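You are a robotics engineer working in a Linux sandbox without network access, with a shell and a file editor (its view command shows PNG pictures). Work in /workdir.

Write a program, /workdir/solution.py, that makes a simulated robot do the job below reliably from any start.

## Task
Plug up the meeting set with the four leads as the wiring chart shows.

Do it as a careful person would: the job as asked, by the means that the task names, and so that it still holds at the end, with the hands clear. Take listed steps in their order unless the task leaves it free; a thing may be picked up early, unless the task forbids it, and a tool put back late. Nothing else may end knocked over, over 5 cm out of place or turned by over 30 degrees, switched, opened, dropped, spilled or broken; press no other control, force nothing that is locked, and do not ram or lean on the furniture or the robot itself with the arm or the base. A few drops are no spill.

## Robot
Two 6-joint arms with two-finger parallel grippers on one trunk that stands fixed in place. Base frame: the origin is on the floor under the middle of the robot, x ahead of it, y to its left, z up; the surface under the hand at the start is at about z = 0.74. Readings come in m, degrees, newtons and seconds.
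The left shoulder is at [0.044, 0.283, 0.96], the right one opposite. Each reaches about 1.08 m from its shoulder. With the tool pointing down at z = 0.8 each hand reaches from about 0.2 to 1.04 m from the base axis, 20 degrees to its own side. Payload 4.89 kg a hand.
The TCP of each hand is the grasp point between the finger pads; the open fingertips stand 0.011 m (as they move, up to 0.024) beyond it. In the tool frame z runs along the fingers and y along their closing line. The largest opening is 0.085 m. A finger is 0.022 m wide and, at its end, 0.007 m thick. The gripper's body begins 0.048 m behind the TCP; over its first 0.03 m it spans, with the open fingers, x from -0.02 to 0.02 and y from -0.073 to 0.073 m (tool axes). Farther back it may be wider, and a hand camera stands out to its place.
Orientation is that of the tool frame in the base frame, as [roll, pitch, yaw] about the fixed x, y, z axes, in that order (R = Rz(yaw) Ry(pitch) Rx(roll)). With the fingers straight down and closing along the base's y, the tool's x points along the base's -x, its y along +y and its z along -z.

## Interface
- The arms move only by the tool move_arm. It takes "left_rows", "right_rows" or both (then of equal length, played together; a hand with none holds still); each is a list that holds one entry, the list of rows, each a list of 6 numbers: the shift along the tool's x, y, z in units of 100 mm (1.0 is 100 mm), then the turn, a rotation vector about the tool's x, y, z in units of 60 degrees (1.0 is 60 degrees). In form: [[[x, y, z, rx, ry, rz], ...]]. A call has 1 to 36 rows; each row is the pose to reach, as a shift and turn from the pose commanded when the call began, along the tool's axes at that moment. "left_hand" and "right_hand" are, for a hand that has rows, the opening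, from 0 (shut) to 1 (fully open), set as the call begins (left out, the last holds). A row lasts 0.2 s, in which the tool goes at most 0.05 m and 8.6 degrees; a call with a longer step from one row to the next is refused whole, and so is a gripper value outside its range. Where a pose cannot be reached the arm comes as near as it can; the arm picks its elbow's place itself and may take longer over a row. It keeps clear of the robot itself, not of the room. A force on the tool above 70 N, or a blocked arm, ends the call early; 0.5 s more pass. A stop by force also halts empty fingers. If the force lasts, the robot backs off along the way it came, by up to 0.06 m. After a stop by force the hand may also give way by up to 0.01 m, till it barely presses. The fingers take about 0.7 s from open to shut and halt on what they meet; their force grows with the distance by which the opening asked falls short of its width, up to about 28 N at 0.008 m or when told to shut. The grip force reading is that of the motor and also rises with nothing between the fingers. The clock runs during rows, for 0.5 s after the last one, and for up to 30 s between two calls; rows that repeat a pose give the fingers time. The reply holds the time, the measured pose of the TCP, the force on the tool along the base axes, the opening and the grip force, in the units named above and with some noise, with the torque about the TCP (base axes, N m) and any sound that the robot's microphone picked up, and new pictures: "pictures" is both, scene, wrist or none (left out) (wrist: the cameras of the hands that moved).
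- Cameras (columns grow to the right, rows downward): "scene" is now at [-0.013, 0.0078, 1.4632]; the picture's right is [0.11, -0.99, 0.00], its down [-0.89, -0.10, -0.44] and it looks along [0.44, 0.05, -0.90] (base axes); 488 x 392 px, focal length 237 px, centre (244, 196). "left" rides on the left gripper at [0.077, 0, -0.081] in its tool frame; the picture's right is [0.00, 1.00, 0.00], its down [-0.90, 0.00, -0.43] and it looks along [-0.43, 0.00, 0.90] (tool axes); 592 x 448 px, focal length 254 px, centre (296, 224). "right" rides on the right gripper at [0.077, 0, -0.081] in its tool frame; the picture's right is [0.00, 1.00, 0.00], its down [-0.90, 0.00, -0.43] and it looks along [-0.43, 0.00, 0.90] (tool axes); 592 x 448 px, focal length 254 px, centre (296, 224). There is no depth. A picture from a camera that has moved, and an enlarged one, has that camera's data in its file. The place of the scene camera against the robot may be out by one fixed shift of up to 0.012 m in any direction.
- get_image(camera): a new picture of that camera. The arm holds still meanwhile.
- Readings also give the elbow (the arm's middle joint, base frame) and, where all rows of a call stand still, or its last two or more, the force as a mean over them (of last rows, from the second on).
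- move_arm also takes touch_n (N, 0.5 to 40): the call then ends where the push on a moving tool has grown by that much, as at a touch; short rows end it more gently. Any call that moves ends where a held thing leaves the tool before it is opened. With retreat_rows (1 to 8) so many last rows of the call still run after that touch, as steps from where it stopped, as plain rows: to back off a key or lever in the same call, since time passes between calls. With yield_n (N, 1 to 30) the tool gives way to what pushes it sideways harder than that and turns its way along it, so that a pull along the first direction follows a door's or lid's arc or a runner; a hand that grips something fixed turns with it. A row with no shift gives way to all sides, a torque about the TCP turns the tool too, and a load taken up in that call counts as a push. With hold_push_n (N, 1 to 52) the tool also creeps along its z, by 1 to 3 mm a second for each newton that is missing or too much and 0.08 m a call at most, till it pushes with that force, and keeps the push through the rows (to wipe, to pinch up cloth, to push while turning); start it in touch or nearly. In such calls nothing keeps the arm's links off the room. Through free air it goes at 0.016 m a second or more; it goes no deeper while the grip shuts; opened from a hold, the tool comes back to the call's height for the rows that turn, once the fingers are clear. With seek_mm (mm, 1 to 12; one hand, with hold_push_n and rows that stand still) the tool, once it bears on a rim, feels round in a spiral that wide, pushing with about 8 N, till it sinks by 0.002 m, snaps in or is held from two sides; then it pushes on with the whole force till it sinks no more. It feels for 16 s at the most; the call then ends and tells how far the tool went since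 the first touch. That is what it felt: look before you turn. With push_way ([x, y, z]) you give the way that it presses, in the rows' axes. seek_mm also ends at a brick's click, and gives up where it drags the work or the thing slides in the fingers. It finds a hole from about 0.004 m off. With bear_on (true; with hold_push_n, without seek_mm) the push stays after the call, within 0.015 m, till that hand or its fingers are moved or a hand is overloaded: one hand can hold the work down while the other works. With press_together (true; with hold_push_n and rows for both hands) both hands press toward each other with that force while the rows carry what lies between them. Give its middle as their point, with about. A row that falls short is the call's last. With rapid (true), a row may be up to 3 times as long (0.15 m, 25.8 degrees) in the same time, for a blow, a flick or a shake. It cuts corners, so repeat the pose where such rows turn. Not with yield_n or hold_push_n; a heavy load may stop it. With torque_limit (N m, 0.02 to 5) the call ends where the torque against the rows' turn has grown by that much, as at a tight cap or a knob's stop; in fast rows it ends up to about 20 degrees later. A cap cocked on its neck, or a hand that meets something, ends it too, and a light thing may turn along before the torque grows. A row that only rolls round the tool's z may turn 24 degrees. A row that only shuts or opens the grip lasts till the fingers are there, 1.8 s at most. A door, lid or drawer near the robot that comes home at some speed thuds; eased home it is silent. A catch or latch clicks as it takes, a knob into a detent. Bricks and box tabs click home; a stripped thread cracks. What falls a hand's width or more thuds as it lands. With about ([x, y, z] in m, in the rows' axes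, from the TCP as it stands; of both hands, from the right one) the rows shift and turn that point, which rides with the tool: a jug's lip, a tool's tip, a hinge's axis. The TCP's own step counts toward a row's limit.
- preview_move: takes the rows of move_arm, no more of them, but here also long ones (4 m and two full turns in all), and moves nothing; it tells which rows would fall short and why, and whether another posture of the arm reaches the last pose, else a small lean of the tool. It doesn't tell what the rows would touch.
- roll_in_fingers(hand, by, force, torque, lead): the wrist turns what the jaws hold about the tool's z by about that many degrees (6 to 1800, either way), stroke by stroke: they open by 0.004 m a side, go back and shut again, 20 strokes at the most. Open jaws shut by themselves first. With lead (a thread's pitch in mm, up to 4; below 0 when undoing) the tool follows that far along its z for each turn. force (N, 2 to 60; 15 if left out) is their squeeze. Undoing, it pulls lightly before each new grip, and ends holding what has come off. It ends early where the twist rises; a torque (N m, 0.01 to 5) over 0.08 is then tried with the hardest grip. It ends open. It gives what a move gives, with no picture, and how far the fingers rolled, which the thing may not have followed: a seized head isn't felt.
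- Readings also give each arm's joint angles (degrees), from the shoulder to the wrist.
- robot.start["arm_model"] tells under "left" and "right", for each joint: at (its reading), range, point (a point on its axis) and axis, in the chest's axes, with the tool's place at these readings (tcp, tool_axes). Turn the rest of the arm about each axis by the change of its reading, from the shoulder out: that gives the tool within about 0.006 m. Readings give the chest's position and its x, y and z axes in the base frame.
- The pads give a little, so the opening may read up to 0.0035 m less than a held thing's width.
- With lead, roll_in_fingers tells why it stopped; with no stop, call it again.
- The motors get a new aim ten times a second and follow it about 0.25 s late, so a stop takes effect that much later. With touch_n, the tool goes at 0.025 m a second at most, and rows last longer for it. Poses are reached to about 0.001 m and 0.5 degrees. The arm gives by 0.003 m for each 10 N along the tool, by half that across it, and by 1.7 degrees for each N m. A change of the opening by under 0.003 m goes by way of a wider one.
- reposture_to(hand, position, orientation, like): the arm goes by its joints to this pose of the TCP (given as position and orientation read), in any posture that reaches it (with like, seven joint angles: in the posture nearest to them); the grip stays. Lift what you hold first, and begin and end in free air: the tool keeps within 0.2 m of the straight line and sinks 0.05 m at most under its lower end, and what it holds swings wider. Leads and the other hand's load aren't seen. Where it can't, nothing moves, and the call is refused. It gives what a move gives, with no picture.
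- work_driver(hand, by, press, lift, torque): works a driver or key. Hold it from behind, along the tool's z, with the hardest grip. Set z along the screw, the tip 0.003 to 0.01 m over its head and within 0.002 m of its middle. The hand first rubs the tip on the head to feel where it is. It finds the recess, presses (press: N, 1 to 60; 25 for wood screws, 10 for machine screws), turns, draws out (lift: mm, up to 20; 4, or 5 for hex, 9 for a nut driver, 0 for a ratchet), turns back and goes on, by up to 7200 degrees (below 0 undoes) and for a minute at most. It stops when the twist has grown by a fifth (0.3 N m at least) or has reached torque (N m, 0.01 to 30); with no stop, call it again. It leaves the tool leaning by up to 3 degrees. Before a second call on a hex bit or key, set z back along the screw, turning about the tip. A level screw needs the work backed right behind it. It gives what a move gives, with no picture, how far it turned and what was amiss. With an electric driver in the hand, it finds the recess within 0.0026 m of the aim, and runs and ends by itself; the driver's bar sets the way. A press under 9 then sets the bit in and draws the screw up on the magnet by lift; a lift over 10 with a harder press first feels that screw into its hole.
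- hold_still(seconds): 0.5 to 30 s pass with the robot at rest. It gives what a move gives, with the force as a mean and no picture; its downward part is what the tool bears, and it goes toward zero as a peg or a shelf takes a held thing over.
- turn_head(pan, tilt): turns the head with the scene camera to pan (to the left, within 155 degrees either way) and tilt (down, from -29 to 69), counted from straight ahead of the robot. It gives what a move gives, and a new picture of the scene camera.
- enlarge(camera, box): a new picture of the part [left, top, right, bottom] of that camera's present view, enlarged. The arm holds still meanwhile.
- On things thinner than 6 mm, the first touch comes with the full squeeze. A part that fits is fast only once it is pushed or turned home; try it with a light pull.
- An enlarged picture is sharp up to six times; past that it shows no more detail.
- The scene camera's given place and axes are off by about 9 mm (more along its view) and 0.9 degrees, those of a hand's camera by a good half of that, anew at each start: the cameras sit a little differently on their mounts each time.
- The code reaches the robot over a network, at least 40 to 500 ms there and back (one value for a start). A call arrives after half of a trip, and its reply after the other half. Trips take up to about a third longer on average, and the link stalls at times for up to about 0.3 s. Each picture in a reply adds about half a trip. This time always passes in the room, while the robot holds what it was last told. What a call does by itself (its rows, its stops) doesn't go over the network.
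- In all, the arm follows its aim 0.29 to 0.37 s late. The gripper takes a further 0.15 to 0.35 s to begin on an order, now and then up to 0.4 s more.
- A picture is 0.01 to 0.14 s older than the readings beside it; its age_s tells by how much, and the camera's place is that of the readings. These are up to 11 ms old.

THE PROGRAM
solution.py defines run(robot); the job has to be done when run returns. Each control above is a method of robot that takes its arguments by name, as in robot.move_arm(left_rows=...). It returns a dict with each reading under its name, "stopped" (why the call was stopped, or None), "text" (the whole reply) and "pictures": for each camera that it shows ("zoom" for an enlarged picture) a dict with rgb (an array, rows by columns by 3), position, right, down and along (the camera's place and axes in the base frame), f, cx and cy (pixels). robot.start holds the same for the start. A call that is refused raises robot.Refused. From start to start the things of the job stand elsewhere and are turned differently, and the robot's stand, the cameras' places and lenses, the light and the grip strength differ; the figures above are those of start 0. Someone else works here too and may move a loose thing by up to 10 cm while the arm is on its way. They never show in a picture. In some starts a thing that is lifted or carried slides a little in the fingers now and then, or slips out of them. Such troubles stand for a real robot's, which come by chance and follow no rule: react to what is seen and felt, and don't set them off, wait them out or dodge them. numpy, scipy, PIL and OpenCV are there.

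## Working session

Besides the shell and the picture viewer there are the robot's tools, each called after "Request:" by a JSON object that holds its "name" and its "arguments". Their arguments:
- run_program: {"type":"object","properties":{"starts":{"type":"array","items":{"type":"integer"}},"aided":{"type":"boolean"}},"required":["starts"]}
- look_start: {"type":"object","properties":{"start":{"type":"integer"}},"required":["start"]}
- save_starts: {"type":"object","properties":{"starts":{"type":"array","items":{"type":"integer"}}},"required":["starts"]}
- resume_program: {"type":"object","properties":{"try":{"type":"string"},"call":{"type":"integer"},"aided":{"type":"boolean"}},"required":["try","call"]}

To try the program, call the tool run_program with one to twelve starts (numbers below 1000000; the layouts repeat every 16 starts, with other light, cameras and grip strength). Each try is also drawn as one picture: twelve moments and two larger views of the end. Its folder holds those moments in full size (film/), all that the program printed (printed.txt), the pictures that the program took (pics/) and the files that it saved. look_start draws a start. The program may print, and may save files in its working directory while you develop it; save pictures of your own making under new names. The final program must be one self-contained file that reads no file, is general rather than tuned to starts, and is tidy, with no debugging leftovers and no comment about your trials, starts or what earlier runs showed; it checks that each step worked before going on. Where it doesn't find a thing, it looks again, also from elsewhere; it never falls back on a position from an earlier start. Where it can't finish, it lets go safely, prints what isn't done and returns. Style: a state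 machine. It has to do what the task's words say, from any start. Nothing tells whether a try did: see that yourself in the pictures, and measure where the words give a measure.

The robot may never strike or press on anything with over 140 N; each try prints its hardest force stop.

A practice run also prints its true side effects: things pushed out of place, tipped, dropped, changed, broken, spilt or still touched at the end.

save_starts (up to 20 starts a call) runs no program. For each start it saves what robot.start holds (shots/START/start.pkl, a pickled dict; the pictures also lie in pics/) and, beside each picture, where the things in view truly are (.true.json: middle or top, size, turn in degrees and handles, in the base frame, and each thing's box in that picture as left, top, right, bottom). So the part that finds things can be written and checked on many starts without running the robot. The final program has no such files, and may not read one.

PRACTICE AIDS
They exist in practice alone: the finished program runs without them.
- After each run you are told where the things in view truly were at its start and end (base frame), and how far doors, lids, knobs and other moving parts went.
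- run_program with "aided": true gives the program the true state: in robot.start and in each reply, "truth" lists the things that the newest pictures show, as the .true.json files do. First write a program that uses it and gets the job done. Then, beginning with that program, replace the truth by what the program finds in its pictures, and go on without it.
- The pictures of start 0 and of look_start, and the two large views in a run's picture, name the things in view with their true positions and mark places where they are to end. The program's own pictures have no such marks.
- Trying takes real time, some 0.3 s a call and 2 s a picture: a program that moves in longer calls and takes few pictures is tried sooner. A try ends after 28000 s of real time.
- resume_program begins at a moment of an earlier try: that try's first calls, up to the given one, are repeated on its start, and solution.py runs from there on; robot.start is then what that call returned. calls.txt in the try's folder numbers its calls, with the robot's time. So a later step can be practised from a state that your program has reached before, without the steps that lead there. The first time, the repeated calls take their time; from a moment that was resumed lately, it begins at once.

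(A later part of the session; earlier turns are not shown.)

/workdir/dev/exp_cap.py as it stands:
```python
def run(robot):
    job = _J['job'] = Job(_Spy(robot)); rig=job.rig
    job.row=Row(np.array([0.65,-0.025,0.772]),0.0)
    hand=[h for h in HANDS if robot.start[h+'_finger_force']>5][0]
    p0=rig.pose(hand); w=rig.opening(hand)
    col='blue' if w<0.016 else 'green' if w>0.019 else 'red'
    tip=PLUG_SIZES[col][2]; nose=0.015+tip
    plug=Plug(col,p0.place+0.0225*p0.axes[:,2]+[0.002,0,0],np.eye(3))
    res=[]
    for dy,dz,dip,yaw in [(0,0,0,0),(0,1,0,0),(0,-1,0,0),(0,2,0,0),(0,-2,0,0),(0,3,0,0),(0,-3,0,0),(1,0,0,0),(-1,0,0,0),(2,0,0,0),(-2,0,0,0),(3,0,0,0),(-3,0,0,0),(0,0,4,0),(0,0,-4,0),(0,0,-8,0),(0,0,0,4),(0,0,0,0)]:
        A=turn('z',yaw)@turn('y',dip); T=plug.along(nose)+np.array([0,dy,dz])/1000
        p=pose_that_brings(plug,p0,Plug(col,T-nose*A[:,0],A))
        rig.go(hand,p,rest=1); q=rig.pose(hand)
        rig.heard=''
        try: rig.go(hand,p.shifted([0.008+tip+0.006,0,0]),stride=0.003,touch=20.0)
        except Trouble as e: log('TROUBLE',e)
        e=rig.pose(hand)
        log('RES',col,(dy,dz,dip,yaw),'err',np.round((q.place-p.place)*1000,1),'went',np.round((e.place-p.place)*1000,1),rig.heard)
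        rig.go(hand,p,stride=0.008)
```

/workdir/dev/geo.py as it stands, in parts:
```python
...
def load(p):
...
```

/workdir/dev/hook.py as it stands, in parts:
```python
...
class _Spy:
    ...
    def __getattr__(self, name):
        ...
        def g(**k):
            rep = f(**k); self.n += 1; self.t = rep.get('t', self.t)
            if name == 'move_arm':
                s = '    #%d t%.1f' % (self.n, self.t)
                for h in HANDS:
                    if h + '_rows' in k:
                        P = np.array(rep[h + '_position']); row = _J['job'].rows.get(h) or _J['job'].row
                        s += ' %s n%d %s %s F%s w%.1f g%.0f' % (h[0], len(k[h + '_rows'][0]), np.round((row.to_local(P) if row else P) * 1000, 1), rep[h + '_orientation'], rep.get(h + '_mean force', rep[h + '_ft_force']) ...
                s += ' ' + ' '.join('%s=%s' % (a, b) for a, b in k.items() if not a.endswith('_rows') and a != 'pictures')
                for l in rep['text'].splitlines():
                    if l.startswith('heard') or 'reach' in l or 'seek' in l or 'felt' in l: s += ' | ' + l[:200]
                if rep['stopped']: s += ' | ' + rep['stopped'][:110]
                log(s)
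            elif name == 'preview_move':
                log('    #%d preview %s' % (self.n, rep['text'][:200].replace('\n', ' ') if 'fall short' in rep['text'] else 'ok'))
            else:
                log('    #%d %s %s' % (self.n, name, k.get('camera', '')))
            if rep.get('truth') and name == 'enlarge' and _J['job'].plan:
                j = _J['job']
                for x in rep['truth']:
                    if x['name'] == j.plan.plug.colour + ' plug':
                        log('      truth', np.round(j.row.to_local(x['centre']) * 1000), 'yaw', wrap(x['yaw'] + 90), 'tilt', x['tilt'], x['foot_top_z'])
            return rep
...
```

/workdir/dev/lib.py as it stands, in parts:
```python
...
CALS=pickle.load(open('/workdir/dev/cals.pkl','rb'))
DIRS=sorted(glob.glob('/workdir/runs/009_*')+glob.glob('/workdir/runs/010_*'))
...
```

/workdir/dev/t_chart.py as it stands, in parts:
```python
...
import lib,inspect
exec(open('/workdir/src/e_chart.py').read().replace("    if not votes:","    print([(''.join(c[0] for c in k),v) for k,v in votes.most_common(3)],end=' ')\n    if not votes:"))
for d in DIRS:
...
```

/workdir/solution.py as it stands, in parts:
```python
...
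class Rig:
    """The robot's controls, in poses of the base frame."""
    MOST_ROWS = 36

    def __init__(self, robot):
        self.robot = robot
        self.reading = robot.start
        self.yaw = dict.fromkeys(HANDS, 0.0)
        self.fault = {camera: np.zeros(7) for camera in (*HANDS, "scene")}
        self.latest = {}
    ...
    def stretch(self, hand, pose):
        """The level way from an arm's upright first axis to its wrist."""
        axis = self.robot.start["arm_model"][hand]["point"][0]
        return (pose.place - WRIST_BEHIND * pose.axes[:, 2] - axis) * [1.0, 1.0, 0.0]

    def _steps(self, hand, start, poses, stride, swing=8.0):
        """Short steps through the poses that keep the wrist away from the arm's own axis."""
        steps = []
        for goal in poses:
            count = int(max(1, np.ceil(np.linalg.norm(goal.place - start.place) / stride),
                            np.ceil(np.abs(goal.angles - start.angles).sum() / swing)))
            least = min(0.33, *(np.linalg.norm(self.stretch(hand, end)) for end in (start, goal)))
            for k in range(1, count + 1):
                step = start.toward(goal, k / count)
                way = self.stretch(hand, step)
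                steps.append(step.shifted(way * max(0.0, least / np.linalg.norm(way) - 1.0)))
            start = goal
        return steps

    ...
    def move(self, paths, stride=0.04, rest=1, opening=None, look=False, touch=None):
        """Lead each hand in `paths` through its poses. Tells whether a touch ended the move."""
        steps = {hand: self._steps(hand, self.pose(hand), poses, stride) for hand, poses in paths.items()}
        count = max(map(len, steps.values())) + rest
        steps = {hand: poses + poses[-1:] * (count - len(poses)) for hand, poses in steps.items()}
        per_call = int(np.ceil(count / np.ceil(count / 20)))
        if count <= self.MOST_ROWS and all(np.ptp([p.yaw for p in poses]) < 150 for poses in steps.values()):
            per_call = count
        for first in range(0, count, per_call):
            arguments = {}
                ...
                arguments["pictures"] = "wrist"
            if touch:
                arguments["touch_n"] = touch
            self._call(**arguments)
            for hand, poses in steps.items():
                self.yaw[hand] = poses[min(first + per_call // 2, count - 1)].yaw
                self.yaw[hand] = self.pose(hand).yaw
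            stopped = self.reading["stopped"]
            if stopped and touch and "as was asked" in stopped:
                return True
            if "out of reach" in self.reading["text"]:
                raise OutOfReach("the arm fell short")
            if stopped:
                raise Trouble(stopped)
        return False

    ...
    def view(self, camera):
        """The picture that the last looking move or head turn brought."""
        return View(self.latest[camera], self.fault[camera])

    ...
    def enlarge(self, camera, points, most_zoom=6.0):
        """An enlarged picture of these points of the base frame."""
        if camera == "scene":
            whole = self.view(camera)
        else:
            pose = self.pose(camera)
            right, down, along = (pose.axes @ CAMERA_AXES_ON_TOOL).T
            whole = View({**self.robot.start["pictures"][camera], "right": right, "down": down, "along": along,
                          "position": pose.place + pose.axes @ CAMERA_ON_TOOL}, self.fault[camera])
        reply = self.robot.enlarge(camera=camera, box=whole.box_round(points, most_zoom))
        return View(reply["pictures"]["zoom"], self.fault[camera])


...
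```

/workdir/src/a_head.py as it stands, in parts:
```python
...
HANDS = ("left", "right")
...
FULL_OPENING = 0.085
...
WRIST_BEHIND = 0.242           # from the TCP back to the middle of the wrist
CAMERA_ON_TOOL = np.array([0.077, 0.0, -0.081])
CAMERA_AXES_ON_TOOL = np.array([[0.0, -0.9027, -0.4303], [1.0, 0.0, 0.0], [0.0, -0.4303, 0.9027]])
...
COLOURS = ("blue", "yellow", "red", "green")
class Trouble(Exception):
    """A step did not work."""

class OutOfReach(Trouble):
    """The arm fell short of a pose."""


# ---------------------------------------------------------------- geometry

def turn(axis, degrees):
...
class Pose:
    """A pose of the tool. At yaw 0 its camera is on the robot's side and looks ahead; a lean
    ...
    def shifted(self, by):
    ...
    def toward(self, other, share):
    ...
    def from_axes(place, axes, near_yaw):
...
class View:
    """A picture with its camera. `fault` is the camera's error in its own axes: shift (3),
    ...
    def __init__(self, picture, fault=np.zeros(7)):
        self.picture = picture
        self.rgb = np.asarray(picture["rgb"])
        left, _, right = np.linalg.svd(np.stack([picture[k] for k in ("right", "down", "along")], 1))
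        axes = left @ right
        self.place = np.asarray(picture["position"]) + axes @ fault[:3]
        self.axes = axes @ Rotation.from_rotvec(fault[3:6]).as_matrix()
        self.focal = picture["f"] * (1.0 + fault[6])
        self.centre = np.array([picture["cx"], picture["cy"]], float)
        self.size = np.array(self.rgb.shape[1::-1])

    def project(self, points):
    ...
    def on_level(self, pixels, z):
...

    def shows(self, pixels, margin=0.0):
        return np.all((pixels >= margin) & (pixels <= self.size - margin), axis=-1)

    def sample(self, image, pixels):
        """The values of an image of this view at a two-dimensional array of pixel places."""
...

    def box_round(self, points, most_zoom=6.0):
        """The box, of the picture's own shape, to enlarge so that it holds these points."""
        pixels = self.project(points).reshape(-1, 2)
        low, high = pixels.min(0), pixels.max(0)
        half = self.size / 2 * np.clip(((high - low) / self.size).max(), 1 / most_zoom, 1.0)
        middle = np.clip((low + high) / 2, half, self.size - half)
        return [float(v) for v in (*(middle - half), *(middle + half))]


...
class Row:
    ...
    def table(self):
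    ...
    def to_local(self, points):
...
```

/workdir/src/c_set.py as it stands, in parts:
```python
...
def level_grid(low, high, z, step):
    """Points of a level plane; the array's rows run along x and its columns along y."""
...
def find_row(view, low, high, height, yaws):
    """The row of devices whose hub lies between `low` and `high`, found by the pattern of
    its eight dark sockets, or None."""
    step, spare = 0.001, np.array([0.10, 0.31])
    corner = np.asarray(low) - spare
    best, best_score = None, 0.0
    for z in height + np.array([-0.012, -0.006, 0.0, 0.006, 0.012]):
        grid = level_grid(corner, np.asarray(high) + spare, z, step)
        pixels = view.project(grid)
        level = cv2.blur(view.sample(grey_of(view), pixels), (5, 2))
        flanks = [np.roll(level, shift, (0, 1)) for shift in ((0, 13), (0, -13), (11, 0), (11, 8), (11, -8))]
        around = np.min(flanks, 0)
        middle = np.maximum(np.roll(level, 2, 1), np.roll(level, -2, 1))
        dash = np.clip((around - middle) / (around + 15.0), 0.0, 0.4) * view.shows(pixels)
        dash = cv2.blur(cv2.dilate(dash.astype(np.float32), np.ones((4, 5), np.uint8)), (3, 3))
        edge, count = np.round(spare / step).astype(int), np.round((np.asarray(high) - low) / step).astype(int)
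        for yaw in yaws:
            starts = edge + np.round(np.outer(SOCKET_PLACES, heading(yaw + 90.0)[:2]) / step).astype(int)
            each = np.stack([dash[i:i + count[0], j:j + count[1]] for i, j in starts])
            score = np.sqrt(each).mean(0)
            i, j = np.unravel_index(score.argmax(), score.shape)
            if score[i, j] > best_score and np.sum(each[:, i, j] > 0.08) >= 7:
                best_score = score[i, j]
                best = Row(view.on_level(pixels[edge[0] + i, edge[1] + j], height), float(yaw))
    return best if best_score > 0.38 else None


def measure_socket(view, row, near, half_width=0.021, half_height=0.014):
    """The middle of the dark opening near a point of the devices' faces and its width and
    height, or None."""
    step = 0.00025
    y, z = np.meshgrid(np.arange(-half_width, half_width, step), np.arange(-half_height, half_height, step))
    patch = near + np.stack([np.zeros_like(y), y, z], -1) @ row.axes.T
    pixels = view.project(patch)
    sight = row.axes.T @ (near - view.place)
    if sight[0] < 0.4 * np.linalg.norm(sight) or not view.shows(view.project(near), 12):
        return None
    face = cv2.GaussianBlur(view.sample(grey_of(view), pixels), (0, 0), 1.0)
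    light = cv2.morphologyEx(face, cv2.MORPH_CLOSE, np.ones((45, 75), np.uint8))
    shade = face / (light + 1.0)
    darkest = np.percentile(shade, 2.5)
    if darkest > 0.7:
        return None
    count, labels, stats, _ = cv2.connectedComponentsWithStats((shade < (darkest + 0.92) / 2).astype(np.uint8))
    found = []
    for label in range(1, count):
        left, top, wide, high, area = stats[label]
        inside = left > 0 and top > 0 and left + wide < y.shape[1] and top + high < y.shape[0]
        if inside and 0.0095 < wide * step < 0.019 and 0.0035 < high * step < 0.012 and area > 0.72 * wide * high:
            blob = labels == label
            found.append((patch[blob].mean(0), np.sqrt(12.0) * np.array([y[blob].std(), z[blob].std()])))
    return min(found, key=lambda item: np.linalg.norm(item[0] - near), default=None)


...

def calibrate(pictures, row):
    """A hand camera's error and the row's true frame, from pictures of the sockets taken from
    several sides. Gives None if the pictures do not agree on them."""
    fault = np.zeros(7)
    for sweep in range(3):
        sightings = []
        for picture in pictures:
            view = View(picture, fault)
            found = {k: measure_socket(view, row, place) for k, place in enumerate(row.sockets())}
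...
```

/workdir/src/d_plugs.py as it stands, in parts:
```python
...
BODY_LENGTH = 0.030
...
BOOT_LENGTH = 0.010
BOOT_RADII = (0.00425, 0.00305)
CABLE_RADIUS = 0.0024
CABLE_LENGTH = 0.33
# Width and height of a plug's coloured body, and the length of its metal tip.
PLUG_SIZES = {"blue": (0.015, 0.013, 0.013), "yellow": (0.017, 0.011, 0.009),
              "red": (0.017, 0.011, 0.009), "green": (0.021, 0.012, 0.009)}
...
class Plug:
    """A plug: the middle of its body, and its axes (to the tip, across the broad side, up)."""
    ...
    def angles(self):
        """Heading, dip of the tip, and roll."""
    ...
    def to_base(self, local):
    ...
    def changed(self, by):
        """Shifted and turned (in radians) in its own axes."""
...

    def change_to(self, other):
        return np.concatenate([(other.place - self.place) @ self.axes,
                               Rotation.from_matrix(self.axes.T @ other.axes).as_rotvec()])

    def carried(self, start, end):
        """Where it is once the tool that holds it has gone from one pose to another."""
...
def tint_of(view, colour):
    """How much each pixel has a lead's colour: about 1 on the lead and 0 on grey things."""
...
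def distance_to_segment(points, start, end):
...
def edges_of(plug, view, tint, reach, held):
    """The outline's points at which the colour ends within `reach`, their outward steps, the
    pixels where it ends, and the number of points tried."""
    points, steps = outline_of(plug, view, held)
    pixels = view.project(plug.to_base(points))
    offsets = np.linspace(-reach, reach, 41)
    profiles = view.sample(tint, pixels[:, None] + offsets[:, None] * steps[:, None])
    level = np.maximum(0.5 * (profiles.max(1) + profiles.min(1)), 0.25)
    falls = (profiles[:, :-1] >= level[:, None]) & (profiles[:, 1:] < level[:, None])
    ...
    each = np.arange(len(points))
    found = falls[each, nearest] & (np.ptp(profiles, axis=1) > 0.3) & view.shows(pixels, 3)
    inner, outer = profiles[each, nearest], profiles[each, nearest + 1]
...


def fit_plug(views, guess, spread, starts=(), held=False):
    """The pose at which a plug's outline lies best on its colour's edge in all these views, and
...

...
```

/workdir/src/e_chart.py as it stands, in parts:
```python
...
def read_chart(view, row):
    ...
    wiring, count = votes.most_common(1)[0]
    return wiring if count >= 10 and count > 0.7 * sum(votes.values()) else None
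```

View /workdir/dev/m.png

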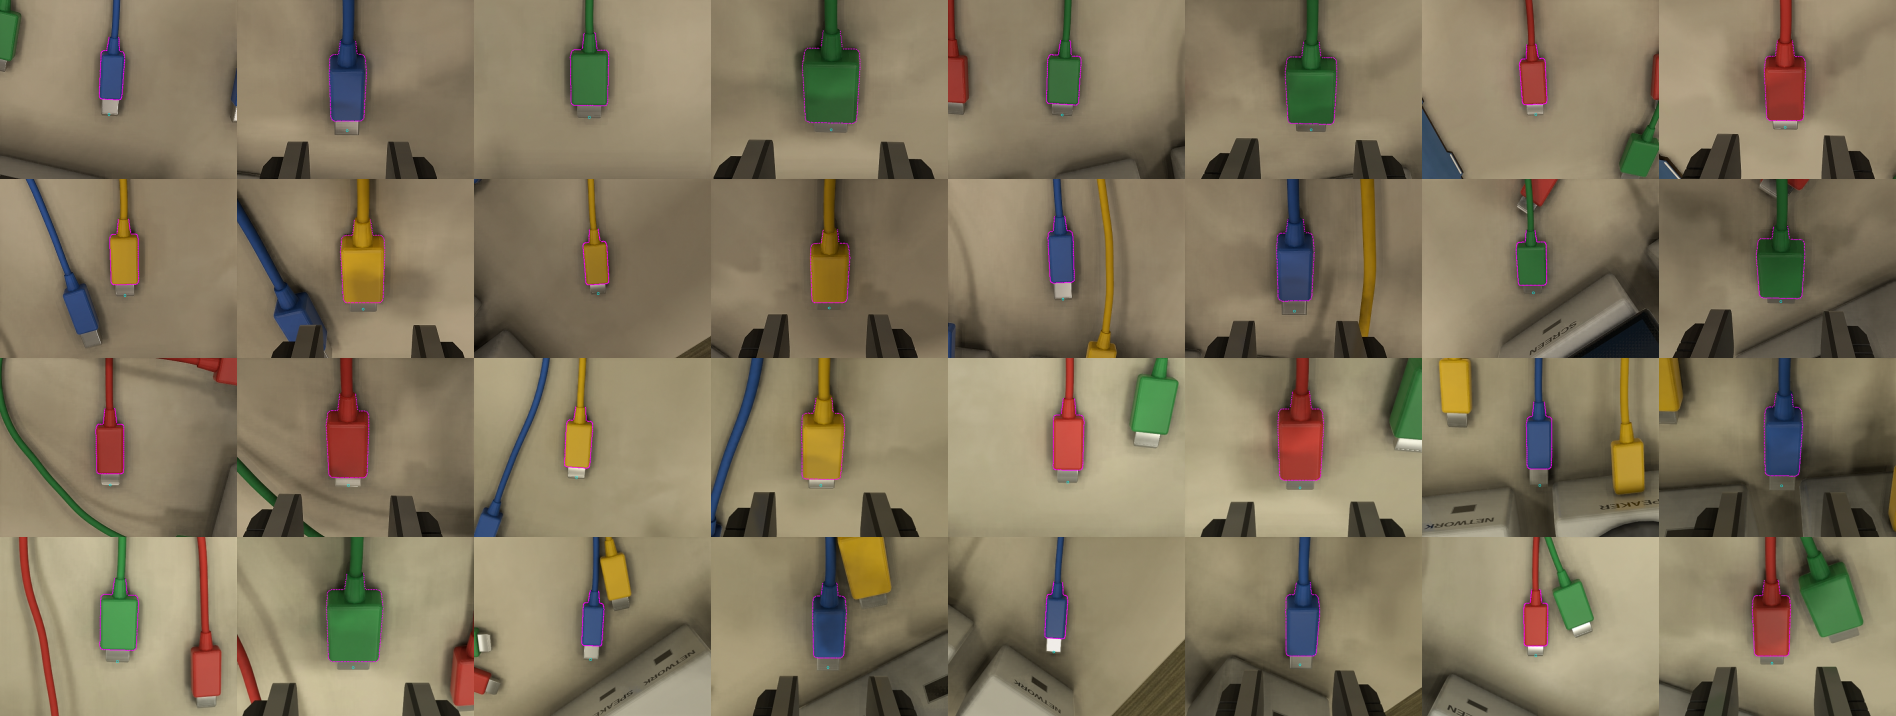

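```bash
cd /workdir/dev && cat collect.py && python3 - <<'EOF'
from lib import *
for d in DIRS:
    a,b=CALS[d,'left'],CALS[d,'right']
    print(d[-7:],np.round((a[1]-b[1])*1000,1),round(a[2]-b[2],2),np.round(a[1],4),round(a[2],2))
for d in ('011_start3','011_start4','011_start0'):
    fault,rows,w=pickle.load(open('/workdir/runs/'+d+'/cal.pkl','rb'))
    print(d,np.round((rows['left'][0]-rows['right'][0])*1000,1),rows['left'])
EOF
grep -m3 -A12 "^CALIBRATE" /workdir/runs/011_start3/log.txt | cut -c1-150; grep -m2 "other arm" /workdir/runs/011_start0/log.txt | cut -c1-400
```

```text
def aim(target, yaw, lean, distance):
    axes = Pose(np.zeros(3), yaw, lean).axes
    camera = target - distance * (axes @ CAMERA_AXES_ON_TOOL)[:, 2]
    return Pose(camera - axes @ CAMERA_ON_TOOL, yaw, lean)
def run(robot):
    rig=Rig(robot)
    m=[t for t in robot.start['truth'] if 'mouse' in t['name']][0]['centre']
    row=Row(np.array([m[0]-0.06,m[1]+0.42,0.772]),0.0)
    park={h:Pose(np.array([0.40,0.55*SIDE[h],1.08])) for h in HANDS}
    rig.move({h:[rig.pose(h).at_height(1.1),park[h]] for h in HANDS})
    rig.turn_head(0,52)
    rig.enlarge('scene',box_corners([0.38,-0.5,0.772],[0.8,0.42,0.772]))
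    rig.enlarge('scene',row.to_base([[0.1,0.38,0],[0.1,-0.38,0],[0.42,0.38,0.25],[0.42,-0.38,0.25],[0.25,0.38,0.25],[0.25,-0.38,0.25]]))
    for h in HANDS:
        s=SIDE[h]
        for yaw,lean,d,dy in ((0,20,0.30,0.0),(35,15,0.22,0.05),(30,35,0.2,0.0),(0,35,0.17,0.0),(-30,35,0.2,0.0),(-35,15,0.22,-0.05),(0,8,0.2,0)):
            p=aim(row.to_base([0,dy*s,0.0]),yaw*s,lean,d)
            try: rig.go(h,p,rest=2,look=True)
            except Trouble as e: print(h,yaw,lean,e,rig.reading['text'][-300:])
        rig.go(h,Pose(row.to_base([-0.12,0.1*s,0.22])),park[h])
    rig.move({h:[Pose(row.to_base([-0.13,0.19*SIDE[h],0.23]))] for h in HANDS},look=True)

start16 [-0.6  1.1 -0.7] 0.01 [0.4495 0.0253 0.7719] -0.08
start17 [-1.1 -1.1  0.3] 0.16 [ 0.4995 -0.1251  0.7724] 0.08
start18 [ 0.7 -1.5 -0. ] -0.08 [ 0.6    -0.0755  0.772 ] -0.06
start19 [-0.3 -1.4  0.5] -0.11 [ 0.6497 -0.0252  0.7723] -0.01
start20 [ 1.1 -1.3 -0.1] -0.09 [0.55   0.0247 0.7723] -0.07
start21 [-0.9  1.4  0.7] 0.1 [0.5996 0.0254 0.7729] 0.03
start22 [-1.6 -0.   0. ] -0.01 [ 0.5494 -0.0248  0.772 ] 0.01
start23 [-1.2 -1.  -0.2] -0.06 [ 0.5993 -0.0256  0.7719] -0.2
start24 [-0.4 -1.1 -0.1] -0.07 [ 0.5995 -0.1247  0.7721] 0.03
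start25 [-0.2  1.   0.2] -0.13 [ 0.5495 -0.0747  0.7721] -0.16
start26 [ 1.5  0.3 -1.3] -0.08 [ 0.6001 -0.1247  0.7715] -0.05
start27 [-1.2  0.8  0.2] -0.07 [ 0.4993 -0.0749  0.7727] -0.07
start28 [ 0.7 -0.3  0.4] -0.17 [ 0.5001 -0.0747  0.7721] -0.02
start29 [ 1.2 -0.2 -0.3] 0.11 [ 0.5501 -0.0253  0.7722] -0.01
start30 [-1.6  0.7  0.5] 0.06 [0.549  0.0251 0.7724] 0.01
start31 [-0.6  1.1  0.1] 0.04 [ 0.4999 -0.1242  0.7722] 0.15
011_start3 [-1.1 -0.2 -0.4] (array([ 0.6491, -0.0251,  0.7715]), 0.07020034986084386)
011_start4 [ 1.2 -0.7  0.1] (array([0.5503, 0.0244, 0.7721]), -0.056269553161290266)
011_start0 [ 1.1  0.4 -0.4] (array([0.45  , 0.0249, 0.7721]), -0.009474457894192656)
CALIBRATE (t=4)
    #5 t11.3 l n18 [-115.1    1.1  160.9] [-179.8, 19.9, 179.4] F[0.47, -0.61, 0.05] w85.1 g0 
    #6 t14.0 l n8 [-18.8  25.  109.3] [-179.9, 15.2, -145.9] F[0.3, 0.01, -0.32] w85.1 g0 
    #7 t16.0 l n6 [-37.5 -29.2  77. ] [179.7, 34.8, -150.5] F[-0.05, 0.07, 0.33] w85.1 g0 
    #8 t18.0 l n6 [-16.7   2.4  61.6] [179.7, 35.5, 178.8] F[0.07, 0.26, 0.37] w85.1 g0 
    #9 t19.9 l n6 [-35.8  36.2  76.9] [-179.4, 34.9, 149.5] F[-0.31, -0.12, 0.0] w85.1 g0 
    #10 t21.9 l n6 [-18.3 -19.6 107.9] [-180.0, 15.0, 144.4] F[-0.21, -0.18, -0.68] w85.1 g0 
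    #11 t24.3 l n8 [-2.7  2.4 97. ] [179.9, 8.1, 179.0] F[-0.18, 0.26, -0.05] w85.1 g0 
    #12 t30.3 l n17 [-249.4  574.8  309.6] [-179.8, 0.1, -179.9] F[0.0, 0.1, -0.2] w85.1 g0 
    #13 t34.5 r n17 [-113.7    2.3  163.1] [180.0, 19.8, 179.1] F[0.47, 1.11, 0.04] w85.2 g0 
    #14 t37.1 r n8 [-30.  -28.8 107.9] [179.9, 15.2, 143.3] F[0.26, -0.03, -0.12] w85.2 g0 
    #15 t39.3 r n6 [-46.6  26.1  75.7] [-179.9, 34.9, 148.2] F[-0.24, -0.07, 0.15] w85.2 g0 
    #16 t41.3 r n6 [-29.1  -5.8  62.3] [-179.9, 35.1, 178.4] F[-0.04, -0.04, 0.44] w85.2 g0 
    #42 preview right hand would fall short: row 9, 10, 11, 12 (row 9: the arm would meet the other arm; short by 0.014 m and 1.0 degrees; another posture of the arm reaches the last pose)
    #46 t110.4 r n6 [-117.9  254.7   97.6] [179.9, 4.2, -174.5] F[0.8, -0.4, 0.8] w29.0 g0  | right hand out of reach, approached as far as the arm can: row 3 (row 3: the arm would meet the other arm; short by 0.03 m and 3.0 degrees)
```

```bash
cd /workdir && cp -r src /tmp/src_v1 && python3 - <<'EOF'
s=open('src/d_plugs.py').read()
a=s.index("def fit_plug(")
s=s[:a]+'''def fit_plug(view, guess, spread, turns=((0.0, 0.0),), held=False):
    """The pose at which a plug's outline lies best on its colour's edge, and the share of the
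    outline that does. `spread` tells how far it may be from the guess: three shifts and three
    turns in its own axes. The search starts from each roll and dip in `turns`."""
    spread = np.concatenate([spread[:3], np.radians(spread[3:])])
    tint = tint_of(view, guess.colour)

    def gaps(plug, points, steps, pixels, _):
        return np.sum((view.project(plug.to_base(points)) - pixels) * steps, 1) / np.sum(steps ** 2, 1)

    def misses(change, edges, scale):
        off = gaps(guess.changed(change), *edges) / scale
        return np.concatenate([np.sign(off) * np.sqrt(np.log1p(off ** 2)), change / spread])

    def fitted(change):
        for reach in (0.006, 0.004, 0.003, 0.002, 0.0012, 0.0012):
            edges = edges_of(guess.changed(change), view, tint, reach, held)
            change = least_squares(misses, change, x_scale=spread, max_nfev=6, args=(edges, reach / 5)).x
        plug = guess.changed(change)
        return plug, np.exp(-(gaps(plug, *edges) / 0.0005) ** 2).sum() / edges[3]

    best = guess, 0.0
    for roll, dip in turns:
        if best[1] < 0.96:
            best = max(best, fitted(np.radians([0.0, 0.0, 0.0, roll, dip, 0.0])), key=lambda result: result[1])
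    return best


def lying(colour, place, yaw, row):
    """A plug that lies flat on the table under a point."""
    return Plug(colour, np.array([*place[:2], row.table + PLUG_SIZES[colour][1] / 2]), turn("z", yaw))


def level_points(along, across):
    return np.array(list(itertools.product(along, across, [0.0])))


class TableMap:
    """The leads' colours on the table before the devices, seen from above in the row's frame."""
    STEP = 0.001
    LINK = 0.008

    def __init__(self, views, row, low=(-0.36, -0.42), high=(0.02, 0.42)):
        self.views, self.row, self.low = views, row, np.array(low)
        self.level = row.table + 0.006
        self.points = row.to_base(level_grid(low, high, self.level - row.origin[2], self.STEP))
        self.tints = {colour: np.zeros(self.points.shape[:2], np.float32) for colour in COLOURS}
        best = np.zeros(self.points.shape[:2])
        for view in views:
            pixels = view.project(self.points)
            margin = view.margin(pixels)
            for colour, tint in self.tints.items():
                tint[margin > best] = view.sample(tint_of(view, colour), pixels)[margin > best]
            best = np.maximum(best, margin)

    def at(self, image, points):
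        cells = (self.row.to_local(points)[..., :2] - self.low) / self.STEP
        return ndimage.map_coordinates(image, np.moveaxis(cells, -1, 0), order=1, mode="constant")

    def shows_at(self, point):
        """Where the map shows a point that is above the table."""
        view = max(self.views, key=lambda view: view.margin(view.project(point)))
        return view.on_level(view.project(point), self.level)

    def cover(self, points, but=None):
        """The share of these points that leads lie on, but for the lead of one colour."""
        tints = [self.at(tint, points) for colour, tint in self.tints.items() if colour != but]
        return float(np.mean(np.max(tints, 0) > 0.45))

    def plugs(self, colour, besides):
        """What looks like a plug of this colour, the likeliest first, besides the known ones."""
        known = [self.shows_at(plug.place) for plug in besides if plug.colour == colour]
        tint = self.tints[colour]
        width = PLUG_SIZES[colour][0]
        thick = cv2.distanceTransform((tint > 0.45).astype(np.uint8), cv2.DIST_L2, 5) * self.STEP
        labels, count = ndimage.label(thick > 0.0046)
        broad = cv2.dilate((thick > 0.017).astype(np.uint8), np.ones((61, 61), np.uint8)) > 0
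        body = level_points(np.linspace(-0.013, 0.013, 7), np.linspace(0.002 - width / 2, width / 2 - 0.002, 4))
        boot = level_points(np.linspace(-0.028, -0.020, 4), [-0.001, 0.001])
        beside = level_points(np.linspace(-0.012, 0.012, 5), [-0.005 - width / 2, 0.005 + width / 2])
        shoulders = level_points([-0.021, -0.024], [-0.008, 0.008])
        ahead = level_points([0.020, 0.023, 0.026], [-0.005, 0.0, 0.005])
        yaws = np.arange(0.0, 360.0, 7.5)
        turns = np.array([turn("z", yaw) for yaw in yaws])
        found = []
        for label in range(1, count + 1):
            core = (labels == label) & ~broad
            if core.sum() < 12:
                continue
            middles = self.points[core][::max(2, core.sum() // 100)]
            body_tint, boot_tint, *bare = (
                self.at(tint, middles[:, None, None] + np.einsum("yij,pj->ypi", turns, part)).mean(-1)
                for part in (body, boot, beside, shoulders, ahead))
            score = body_tint + 0.4 * boot_tint - np.tensordot([0.6, 0.3, 0.5], bare, 1)
            for _ in range(2):
                i, k = np.unravel_index(score.argmax(), score.shape)
                if score[i, k] > 0.62 and all(np.linalg.norm(middles[i] - place) > 0.018 for place in known):
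                    found.append((score[i, k], lying(colour, middles[i], yaws[k], self.row)))
                ends = middles[i] + np.outer([-0.025, 0.015], turns[k][:, 0])
                score[distance_to_segment(middles, *ends) < 0.011] = 0.0
        return [plug for _, plug in sorted(found, key=lambda item: -item[0])]

    def cable_from(self, plug):
        """Points a link apart along the cable that leaves a plug, as far as it is long."""
        others = np.max([tint for colour, tint in self.tints.items() if colour != plug.colour], 0)
        gain = np.maximum(cv2.GaussianBlur(self.tints[plug.colour], (0, 0), 1.5), 0.2 * others)
        bends = np.radians(np.arange(-27.0, 28.0, 9.0))
        paths = self.shows_at(plug.along(-TAIL))[None, None]
        ways, scores = np.radians([plug.angles[0] + 180.0]), np.zeros(1)
        for _ in range(int(CABLE_LENGTH / self.LINK)):
            ways = (ways[:, None] + bends).ravel()
            links = self.LINK * np.stack([np.cos(ways), np.sin(ways), 0.0 * ways], 1)
            paths = np.repeat(paths, len(bends), 0)
            ends = paths[:, -1] + links
            scores = (scores[:, None] - 1.2 * bends ** 2).ravel() + self.at(gain, ends) + self.at(gain, ends - links / 2)
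            order = np.argsort(-scores)
            cells = np.round(np.column_stack([ends[order, :2] / 0.002, ways[order] / 0.15]))
            keep = order[np.sort(np.unique(cells, axis=0, return_index=True)[1])[:400]]
            paths, ways, scores = np.concatenate([paths[keep], ends[keep, None]], 1), ways[keep], scores[keep]
        return paths[0]


'''
s=s.replace("CABLE_RADIUS = 0.0024\n","TAIL = BODY_LENGTH / 2 + BOOT_LENGTH     # from the middle of the body to the bare cable\nCABLE_RADIUS = 0.0024\n")
s=s.replace('''    def change_to(self, other):
        return np.concatenate([(other.place - self.place) @ self.axes,
                               Rotation.from_matrix(self.axes.T @ other.axes).as_rotvec()])

''','')
s=s.replace("CABLE_LENGTH = 0.33","CABLE_LENGTH = 0.31")
open('src/d_plugs.py','w').write(s)

s=open('src/a_head.py').read()
s=s.replace('''    def shows(self, pixels, margin=0.0):
        return np.all((pixels >= margin) & (pixels <= self.size - margin), axis=-1)
''','''    def margin(self, pixels):
        """How far these pixels lie inside the picture."""
        return np.minimum(pixels, self.size - pixels).min(-1)
''')
s=s.replace('''

class OutOfReach(Trouble):
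    """The arm fell short of a pose."""
''','')
open('src/a_head.py','w').write(s)
s=open('src/c_set.py').read()
s=s.replace("* view.shows(pixels)","* (view.margin(pixels) > 0)").replace("not view.shows(view.project(near), 12)","view.margin(view.project(near)) < 12")
open('src/c_set.py','w').write(s)
s=open('src/d_plugs.py').read()
s=s.replace("& view.shows(pixels, 3)","& (view.margin(pixels) > 3)")
open('src/d_plugs.py','w').write(s)
s=open('src/e_chart.py').read()
s=s.replace("    return wiring if count >= 10 and count > 0.7 * sum(votes.values()) else None",
"""    if count < 10 or count < 0.7 * sum(votes.values()):
        return None
    upright = view.axes[:, 0] @ row.axes[:, 1] < 0.0
    return wiring if upright else wiring[::-1]""")
open('src/e_chart.py','w').write(s)
EOF
cat > src/b_rig.py <<'EOF'
# ---------------------------------------------------------------- arms and cameras

class Rig:
    """The robot's controls, in poses of the base frame."""

    def __init__(self, robot):
        self.robot = robot
        self.reading = robot.start
        self.yaw = dict.fromkeys(HANDS, 0.0)
        self.fault = {camera: np.zeros(7) for camera in (*HANDS, "scene")}
        self.latest = dict(robot.start["pictures"])
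        self.sounds = []

    def call(self, control, **arguments):
        try:
            reply = getattr(self.robot, control)(**arguments)
        except self.robot.Refused as refusal:
            raise Trouble(f"{control} was refused: {refusal}") from refusal
        self.latest.update(reply.get("pictures") or {})
        self.sounds += [line for line in reply["text"].splitlines() if line.startswith("heard")]
        return reply

    def heard(self, sound):
        """Whether this sound has come since it was last asked about."""
        before = len(self.sounds)
        self.sounds = [line for line in self.sounds if sound not in line]
        return len(self.sounds) < before

    def pose(self, hand):
        axes = Rotation.from_euler("xyz", self.reading[hand + "_orientation"], degrees=True).as_matrix()
        return Pose.from_axes(self.reading[hand + "_position"], axes, self.yaw[hand])

    def opening(self, hand):
        return self.reading[hand + "_gripper_width"]

    def stretch(self, hand, pose):
        """The level way from an arm's upright first axis to its wrist."""
        axis = self.robot.start["arm_model"][hand]["point"][0]
        return (pose.place - WRIST_BEHIND * pose.axes[:, 2] - axis) * [1.0, 1.0, 0.0]

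    def steps(self, hand, start, poses, stride, swing):
        """Short steps through the poses that keep the wrist away from the arm's own axis."""
        steps = []
        for goal in poses:
            count = int(max(1, np.ceil(np.linalg.norm(goal.place - start.place) / stride),
                            np.ceil(np.abs(goal.angles - start.angles).sum() / swing)))
            least = min(0.33, *(np.linalg.norm(self.stretch(hand, end)) for end in (start, goal)))
            for k in range(1, count + 1):
                step = start.toward(goal, k / count)
                way = self.stretch(hand, step)
                steps.append(step.shifted(way * max(0.0, least / np.linalg.norm(way) - 1.0)))
            start = goal
        return steps

    def rows(self, hand, poses):
        start = self.pose(hand)
        shifts = [start.axes.T @ (pose.place - start.place) * 10.0 for pose in poses]
        twists = [Rotation.from_matrix(start.axes.T @ pose.axes).as_rotvec(degrees=True) / 60.0 for pose in poses]
        return [np.hstack([shifts, twists]).tolist()]

    def move(self, paths, stride=0.04, rest=1, opening=None, look=False, touch=None):
        """Lead each hand in `paths` through its poses. Tells whether a touch ended the move."""
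        steps = {hand: self.steps(hand, self.pose(hand), poses, stride, 8.0) for hand, poses in paths.items()}
        count = max(map(len, steps.values())) + rest
        steps = {hand: poses + poses[-1:] * (count - len(poses)) for hand, poses in steps.items()}
        wide_turn = any(np.ptp([pose.yaw for pose in poses]) > 150.0 for poses in steps.values())
        for part in np.array_split(np.arange(count), np.ceil(count / (20 if wide_turn else 32))):
            parts = {hand: self.steps(hand, self.pose(hand), [poses[part[0]]], 0.048, 8.5) + poses[part[0] + 1:part[-1] + 1]
                     for hand, poses in steps.items()}
            longest = max(map(len, parts.values()))
            arguments = {hand + "_rows": self.rows(hand, poses + poses[-1:] * (longest - len(poses)))
                         for hand, poses in parts.items()}
            if opening is not None:
                arguments.update({hand + "_hand": opening / FULL_OPENING for hand in paths})
            if look and part[-1] == count - 1:
                arguments["pictures"] = "wrist"
            if touch:
                arguments["touch_n"] = touch
            self.reading = self.call("move_arm", **arguments)
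            for hand, poses in parts.items():
                self.yaw[hand] = poses[len(poses) // 2].yaw
                self.yaw[hand] = self.pose(hand).yaw
            stopped = self.reading["stopped"]
            if stopped and touch and "as was asked" in stopped:
                return True
            if stopped or "out of reach" in self.reading["text"]:
                raise Trouble(stopped or "the arm fell short")
        return False

    def go(self, hand, *poses, **options):
        return self.move({hand: list(poses)}, **options)

    def settle(self, hand, pose):
        """Go to a pose and take out what the arm stays short of it."""
        for _ in range(3):
            self.go(hand, pose, stride=0.01)
            if np.linalg.norm(self.pose(hand).place - pose.place) < 0.0009:
                return

    def set_fingers(self, hand, opening):
        """Open or shut the fingers, and wait till they stand. Gives the opening."""
        for _ in range(3):
            self.go(hand, self.pose(hand), opening=opening, rest=3)
            if abs(self.opening(hand) - opening) < 0.002 or self.reading[hand + "_finger_force"] > 10.0:
                break
        return self.opening(hand)

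    def reaches(self, hand, poses):
        if not all(0.30 < np.linalg.norm(self.stretch(hand, pose)) < 0.87 for pose in poses):
            return False
        steps = self.steps(hand, self.pose(hand), poses, 0.12, 45.0)
        try:
            return "fall short" not in self.call("preview_move", **{hand + "_rows": self.rows(hand, steps)})["text"]
        except Trouble:
            return False

    def reposture(self, hand, pose):
        """Go by the joints, to a posture like the one at the start."""
        self.reading = self.call("reposture_to", hand=hand, position=pose.place.tolist(),
                                 orientation=Rotation.from_matrix(pose.axes).as_euler("xyz", degrees=True).tolist(),
                                 like=list(self.robot.start[hand + "_joint angles"]))
        self.yaw[hand] = pose.yaw

    def turn_head(self, pan, tilt):
        self.reading = self.call("turn_head", pan=pan, tilt=tilt)

    def view(self, camera):
        """The picture that the last looking move or head turn brought."""
        return View(self.latest[camera], self.fault[camera])

    def enlarge(self, camera, points):
        """An enlarged picture of these points of the base frame."""
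        picture = self.latest[camera]
        if camera in HANDS:
            pose = self.pose(camera)
            right, down, along = (pose.axes @ CAMERA_AXES_ON_TOOL).T
            picture = {**picture, "right": right, "down": down, "along": along,
                       "position": pose.place + pose.axes @ CAMERA_ON_TOOL}
        box = View(picture, self.fault[camera]).box_round(points)
        return View(self.call("enlarge", camera=camera, box=box)["pictures"]["zoom"], self.fault[camera])


EOF
python3 - <<'EOF'
s=open('/workdir/src/a_head.py').read()
s=s.replace("def box_round(self, points, most_zoom=6.0):","def box_round(self, points):").replace("1 / most_zoom","1 / 6")
open('/workdir/src/a_head.py','w').write(s)
EOF
python3 - <<'EOF'
import pickle
s=pickle.load(open('/workdir/shots/0/start.pkl','rb'))
print([k for k in s]); print(s['left_joint angles']); print(s['text'][:600]); print(s['arm_model']['left'])
EOF
```

```text
['stopped', 'text', 't', 'left_position', 'left_orientation', 'left_ft_force', 'left_ft_torque', 'left_gripper_width', 'left_finger_force', 'left_joint angles', 'left_elbow', 'right_position', 'right_orientation', 'right_ft_force', 'right_ft_torque', 'right_gripper_width', 'right_finger_force', 'right_joint angles', 'right_elbow', 'chest position', 'chest axes', 'head pan, tilt', 'pictures', 'arm_model']
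[6.8, -2.3, 0.0, 101.9, 99.6, 90.0, 6.8]
t: 0.0
left_position: [0.5106, 0.2315, 1.0773]
left_orientation: [180.0, 0.0, 180.0]
left_ft_force: [1.1, 0.0, -0.5]
left_ft_torque: [0.0, 0.0, 0.0]
left_gripper_width: 0.0852
left_finger_force: 0.0
left_joint angles: [6.8, -2.3, 0.0, 101.9, 99.6, 90.0, 6.8]
left_elbow: [0.0438, 0.4132, 1.3861]
right_position: [0.6163, -0.1723, 1.0547]
right_orientation: [180.0, 0.0, 180.0]
right_ft_force: [-0.3, 0.1, 0.4]
right_ft_torque: [0.0, 0.0, 0.01]
right_gripper_width: 0.085
right_finger_force: 0.0
right_joint angles: [11.3, 14.9, 0.0, 86.0, 100.9, 90.0, 11.3]
right_elbow: [0.1649, -0.3923, 1.3709]
che
{'at': [6.78, -2.27, 0.0, 101.87, 99.6, 89.99, 6.78], 'range': [[-170.0, 170.0], [-95.0, 112.0], [0.0, 0.0], [2.0, 164.0], [-66.0, 273.0], [-170.0, 170.0], [-175.0, 175.0]], 'point': [[0.06, 0.42, 0.0], [0.0437, 0.283, 0.0], [0.0437, 0.283, 0.0], [0.0424, 0.415, 0.4247], [0.4263, 0.3694, 0.3593], [0.4113, 0.2433, 0.3593], [0.5106, 0.2315, 0.2593]], 'axis': [[0.0, 0.0, -1.0], [0.1181, 0.993, 0.0], [0.0, 0.0, 0.0], [0.1181, 0.993, 0.0], [-0.1181, -0.993, 0.0], [0.993, -0.1181, 0.0], [0.0, 0.0001, 1.0]], 'slides': [False, False, False, False, False, False, False], 'tcp': [0.5106, 0.2314, 0.1173], 'tool_axes': [[-1.0, 0.0001, 0.0], [0.0001, 1.0, -0.0001], [0.0, -0.0001, -1.0]]}
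```

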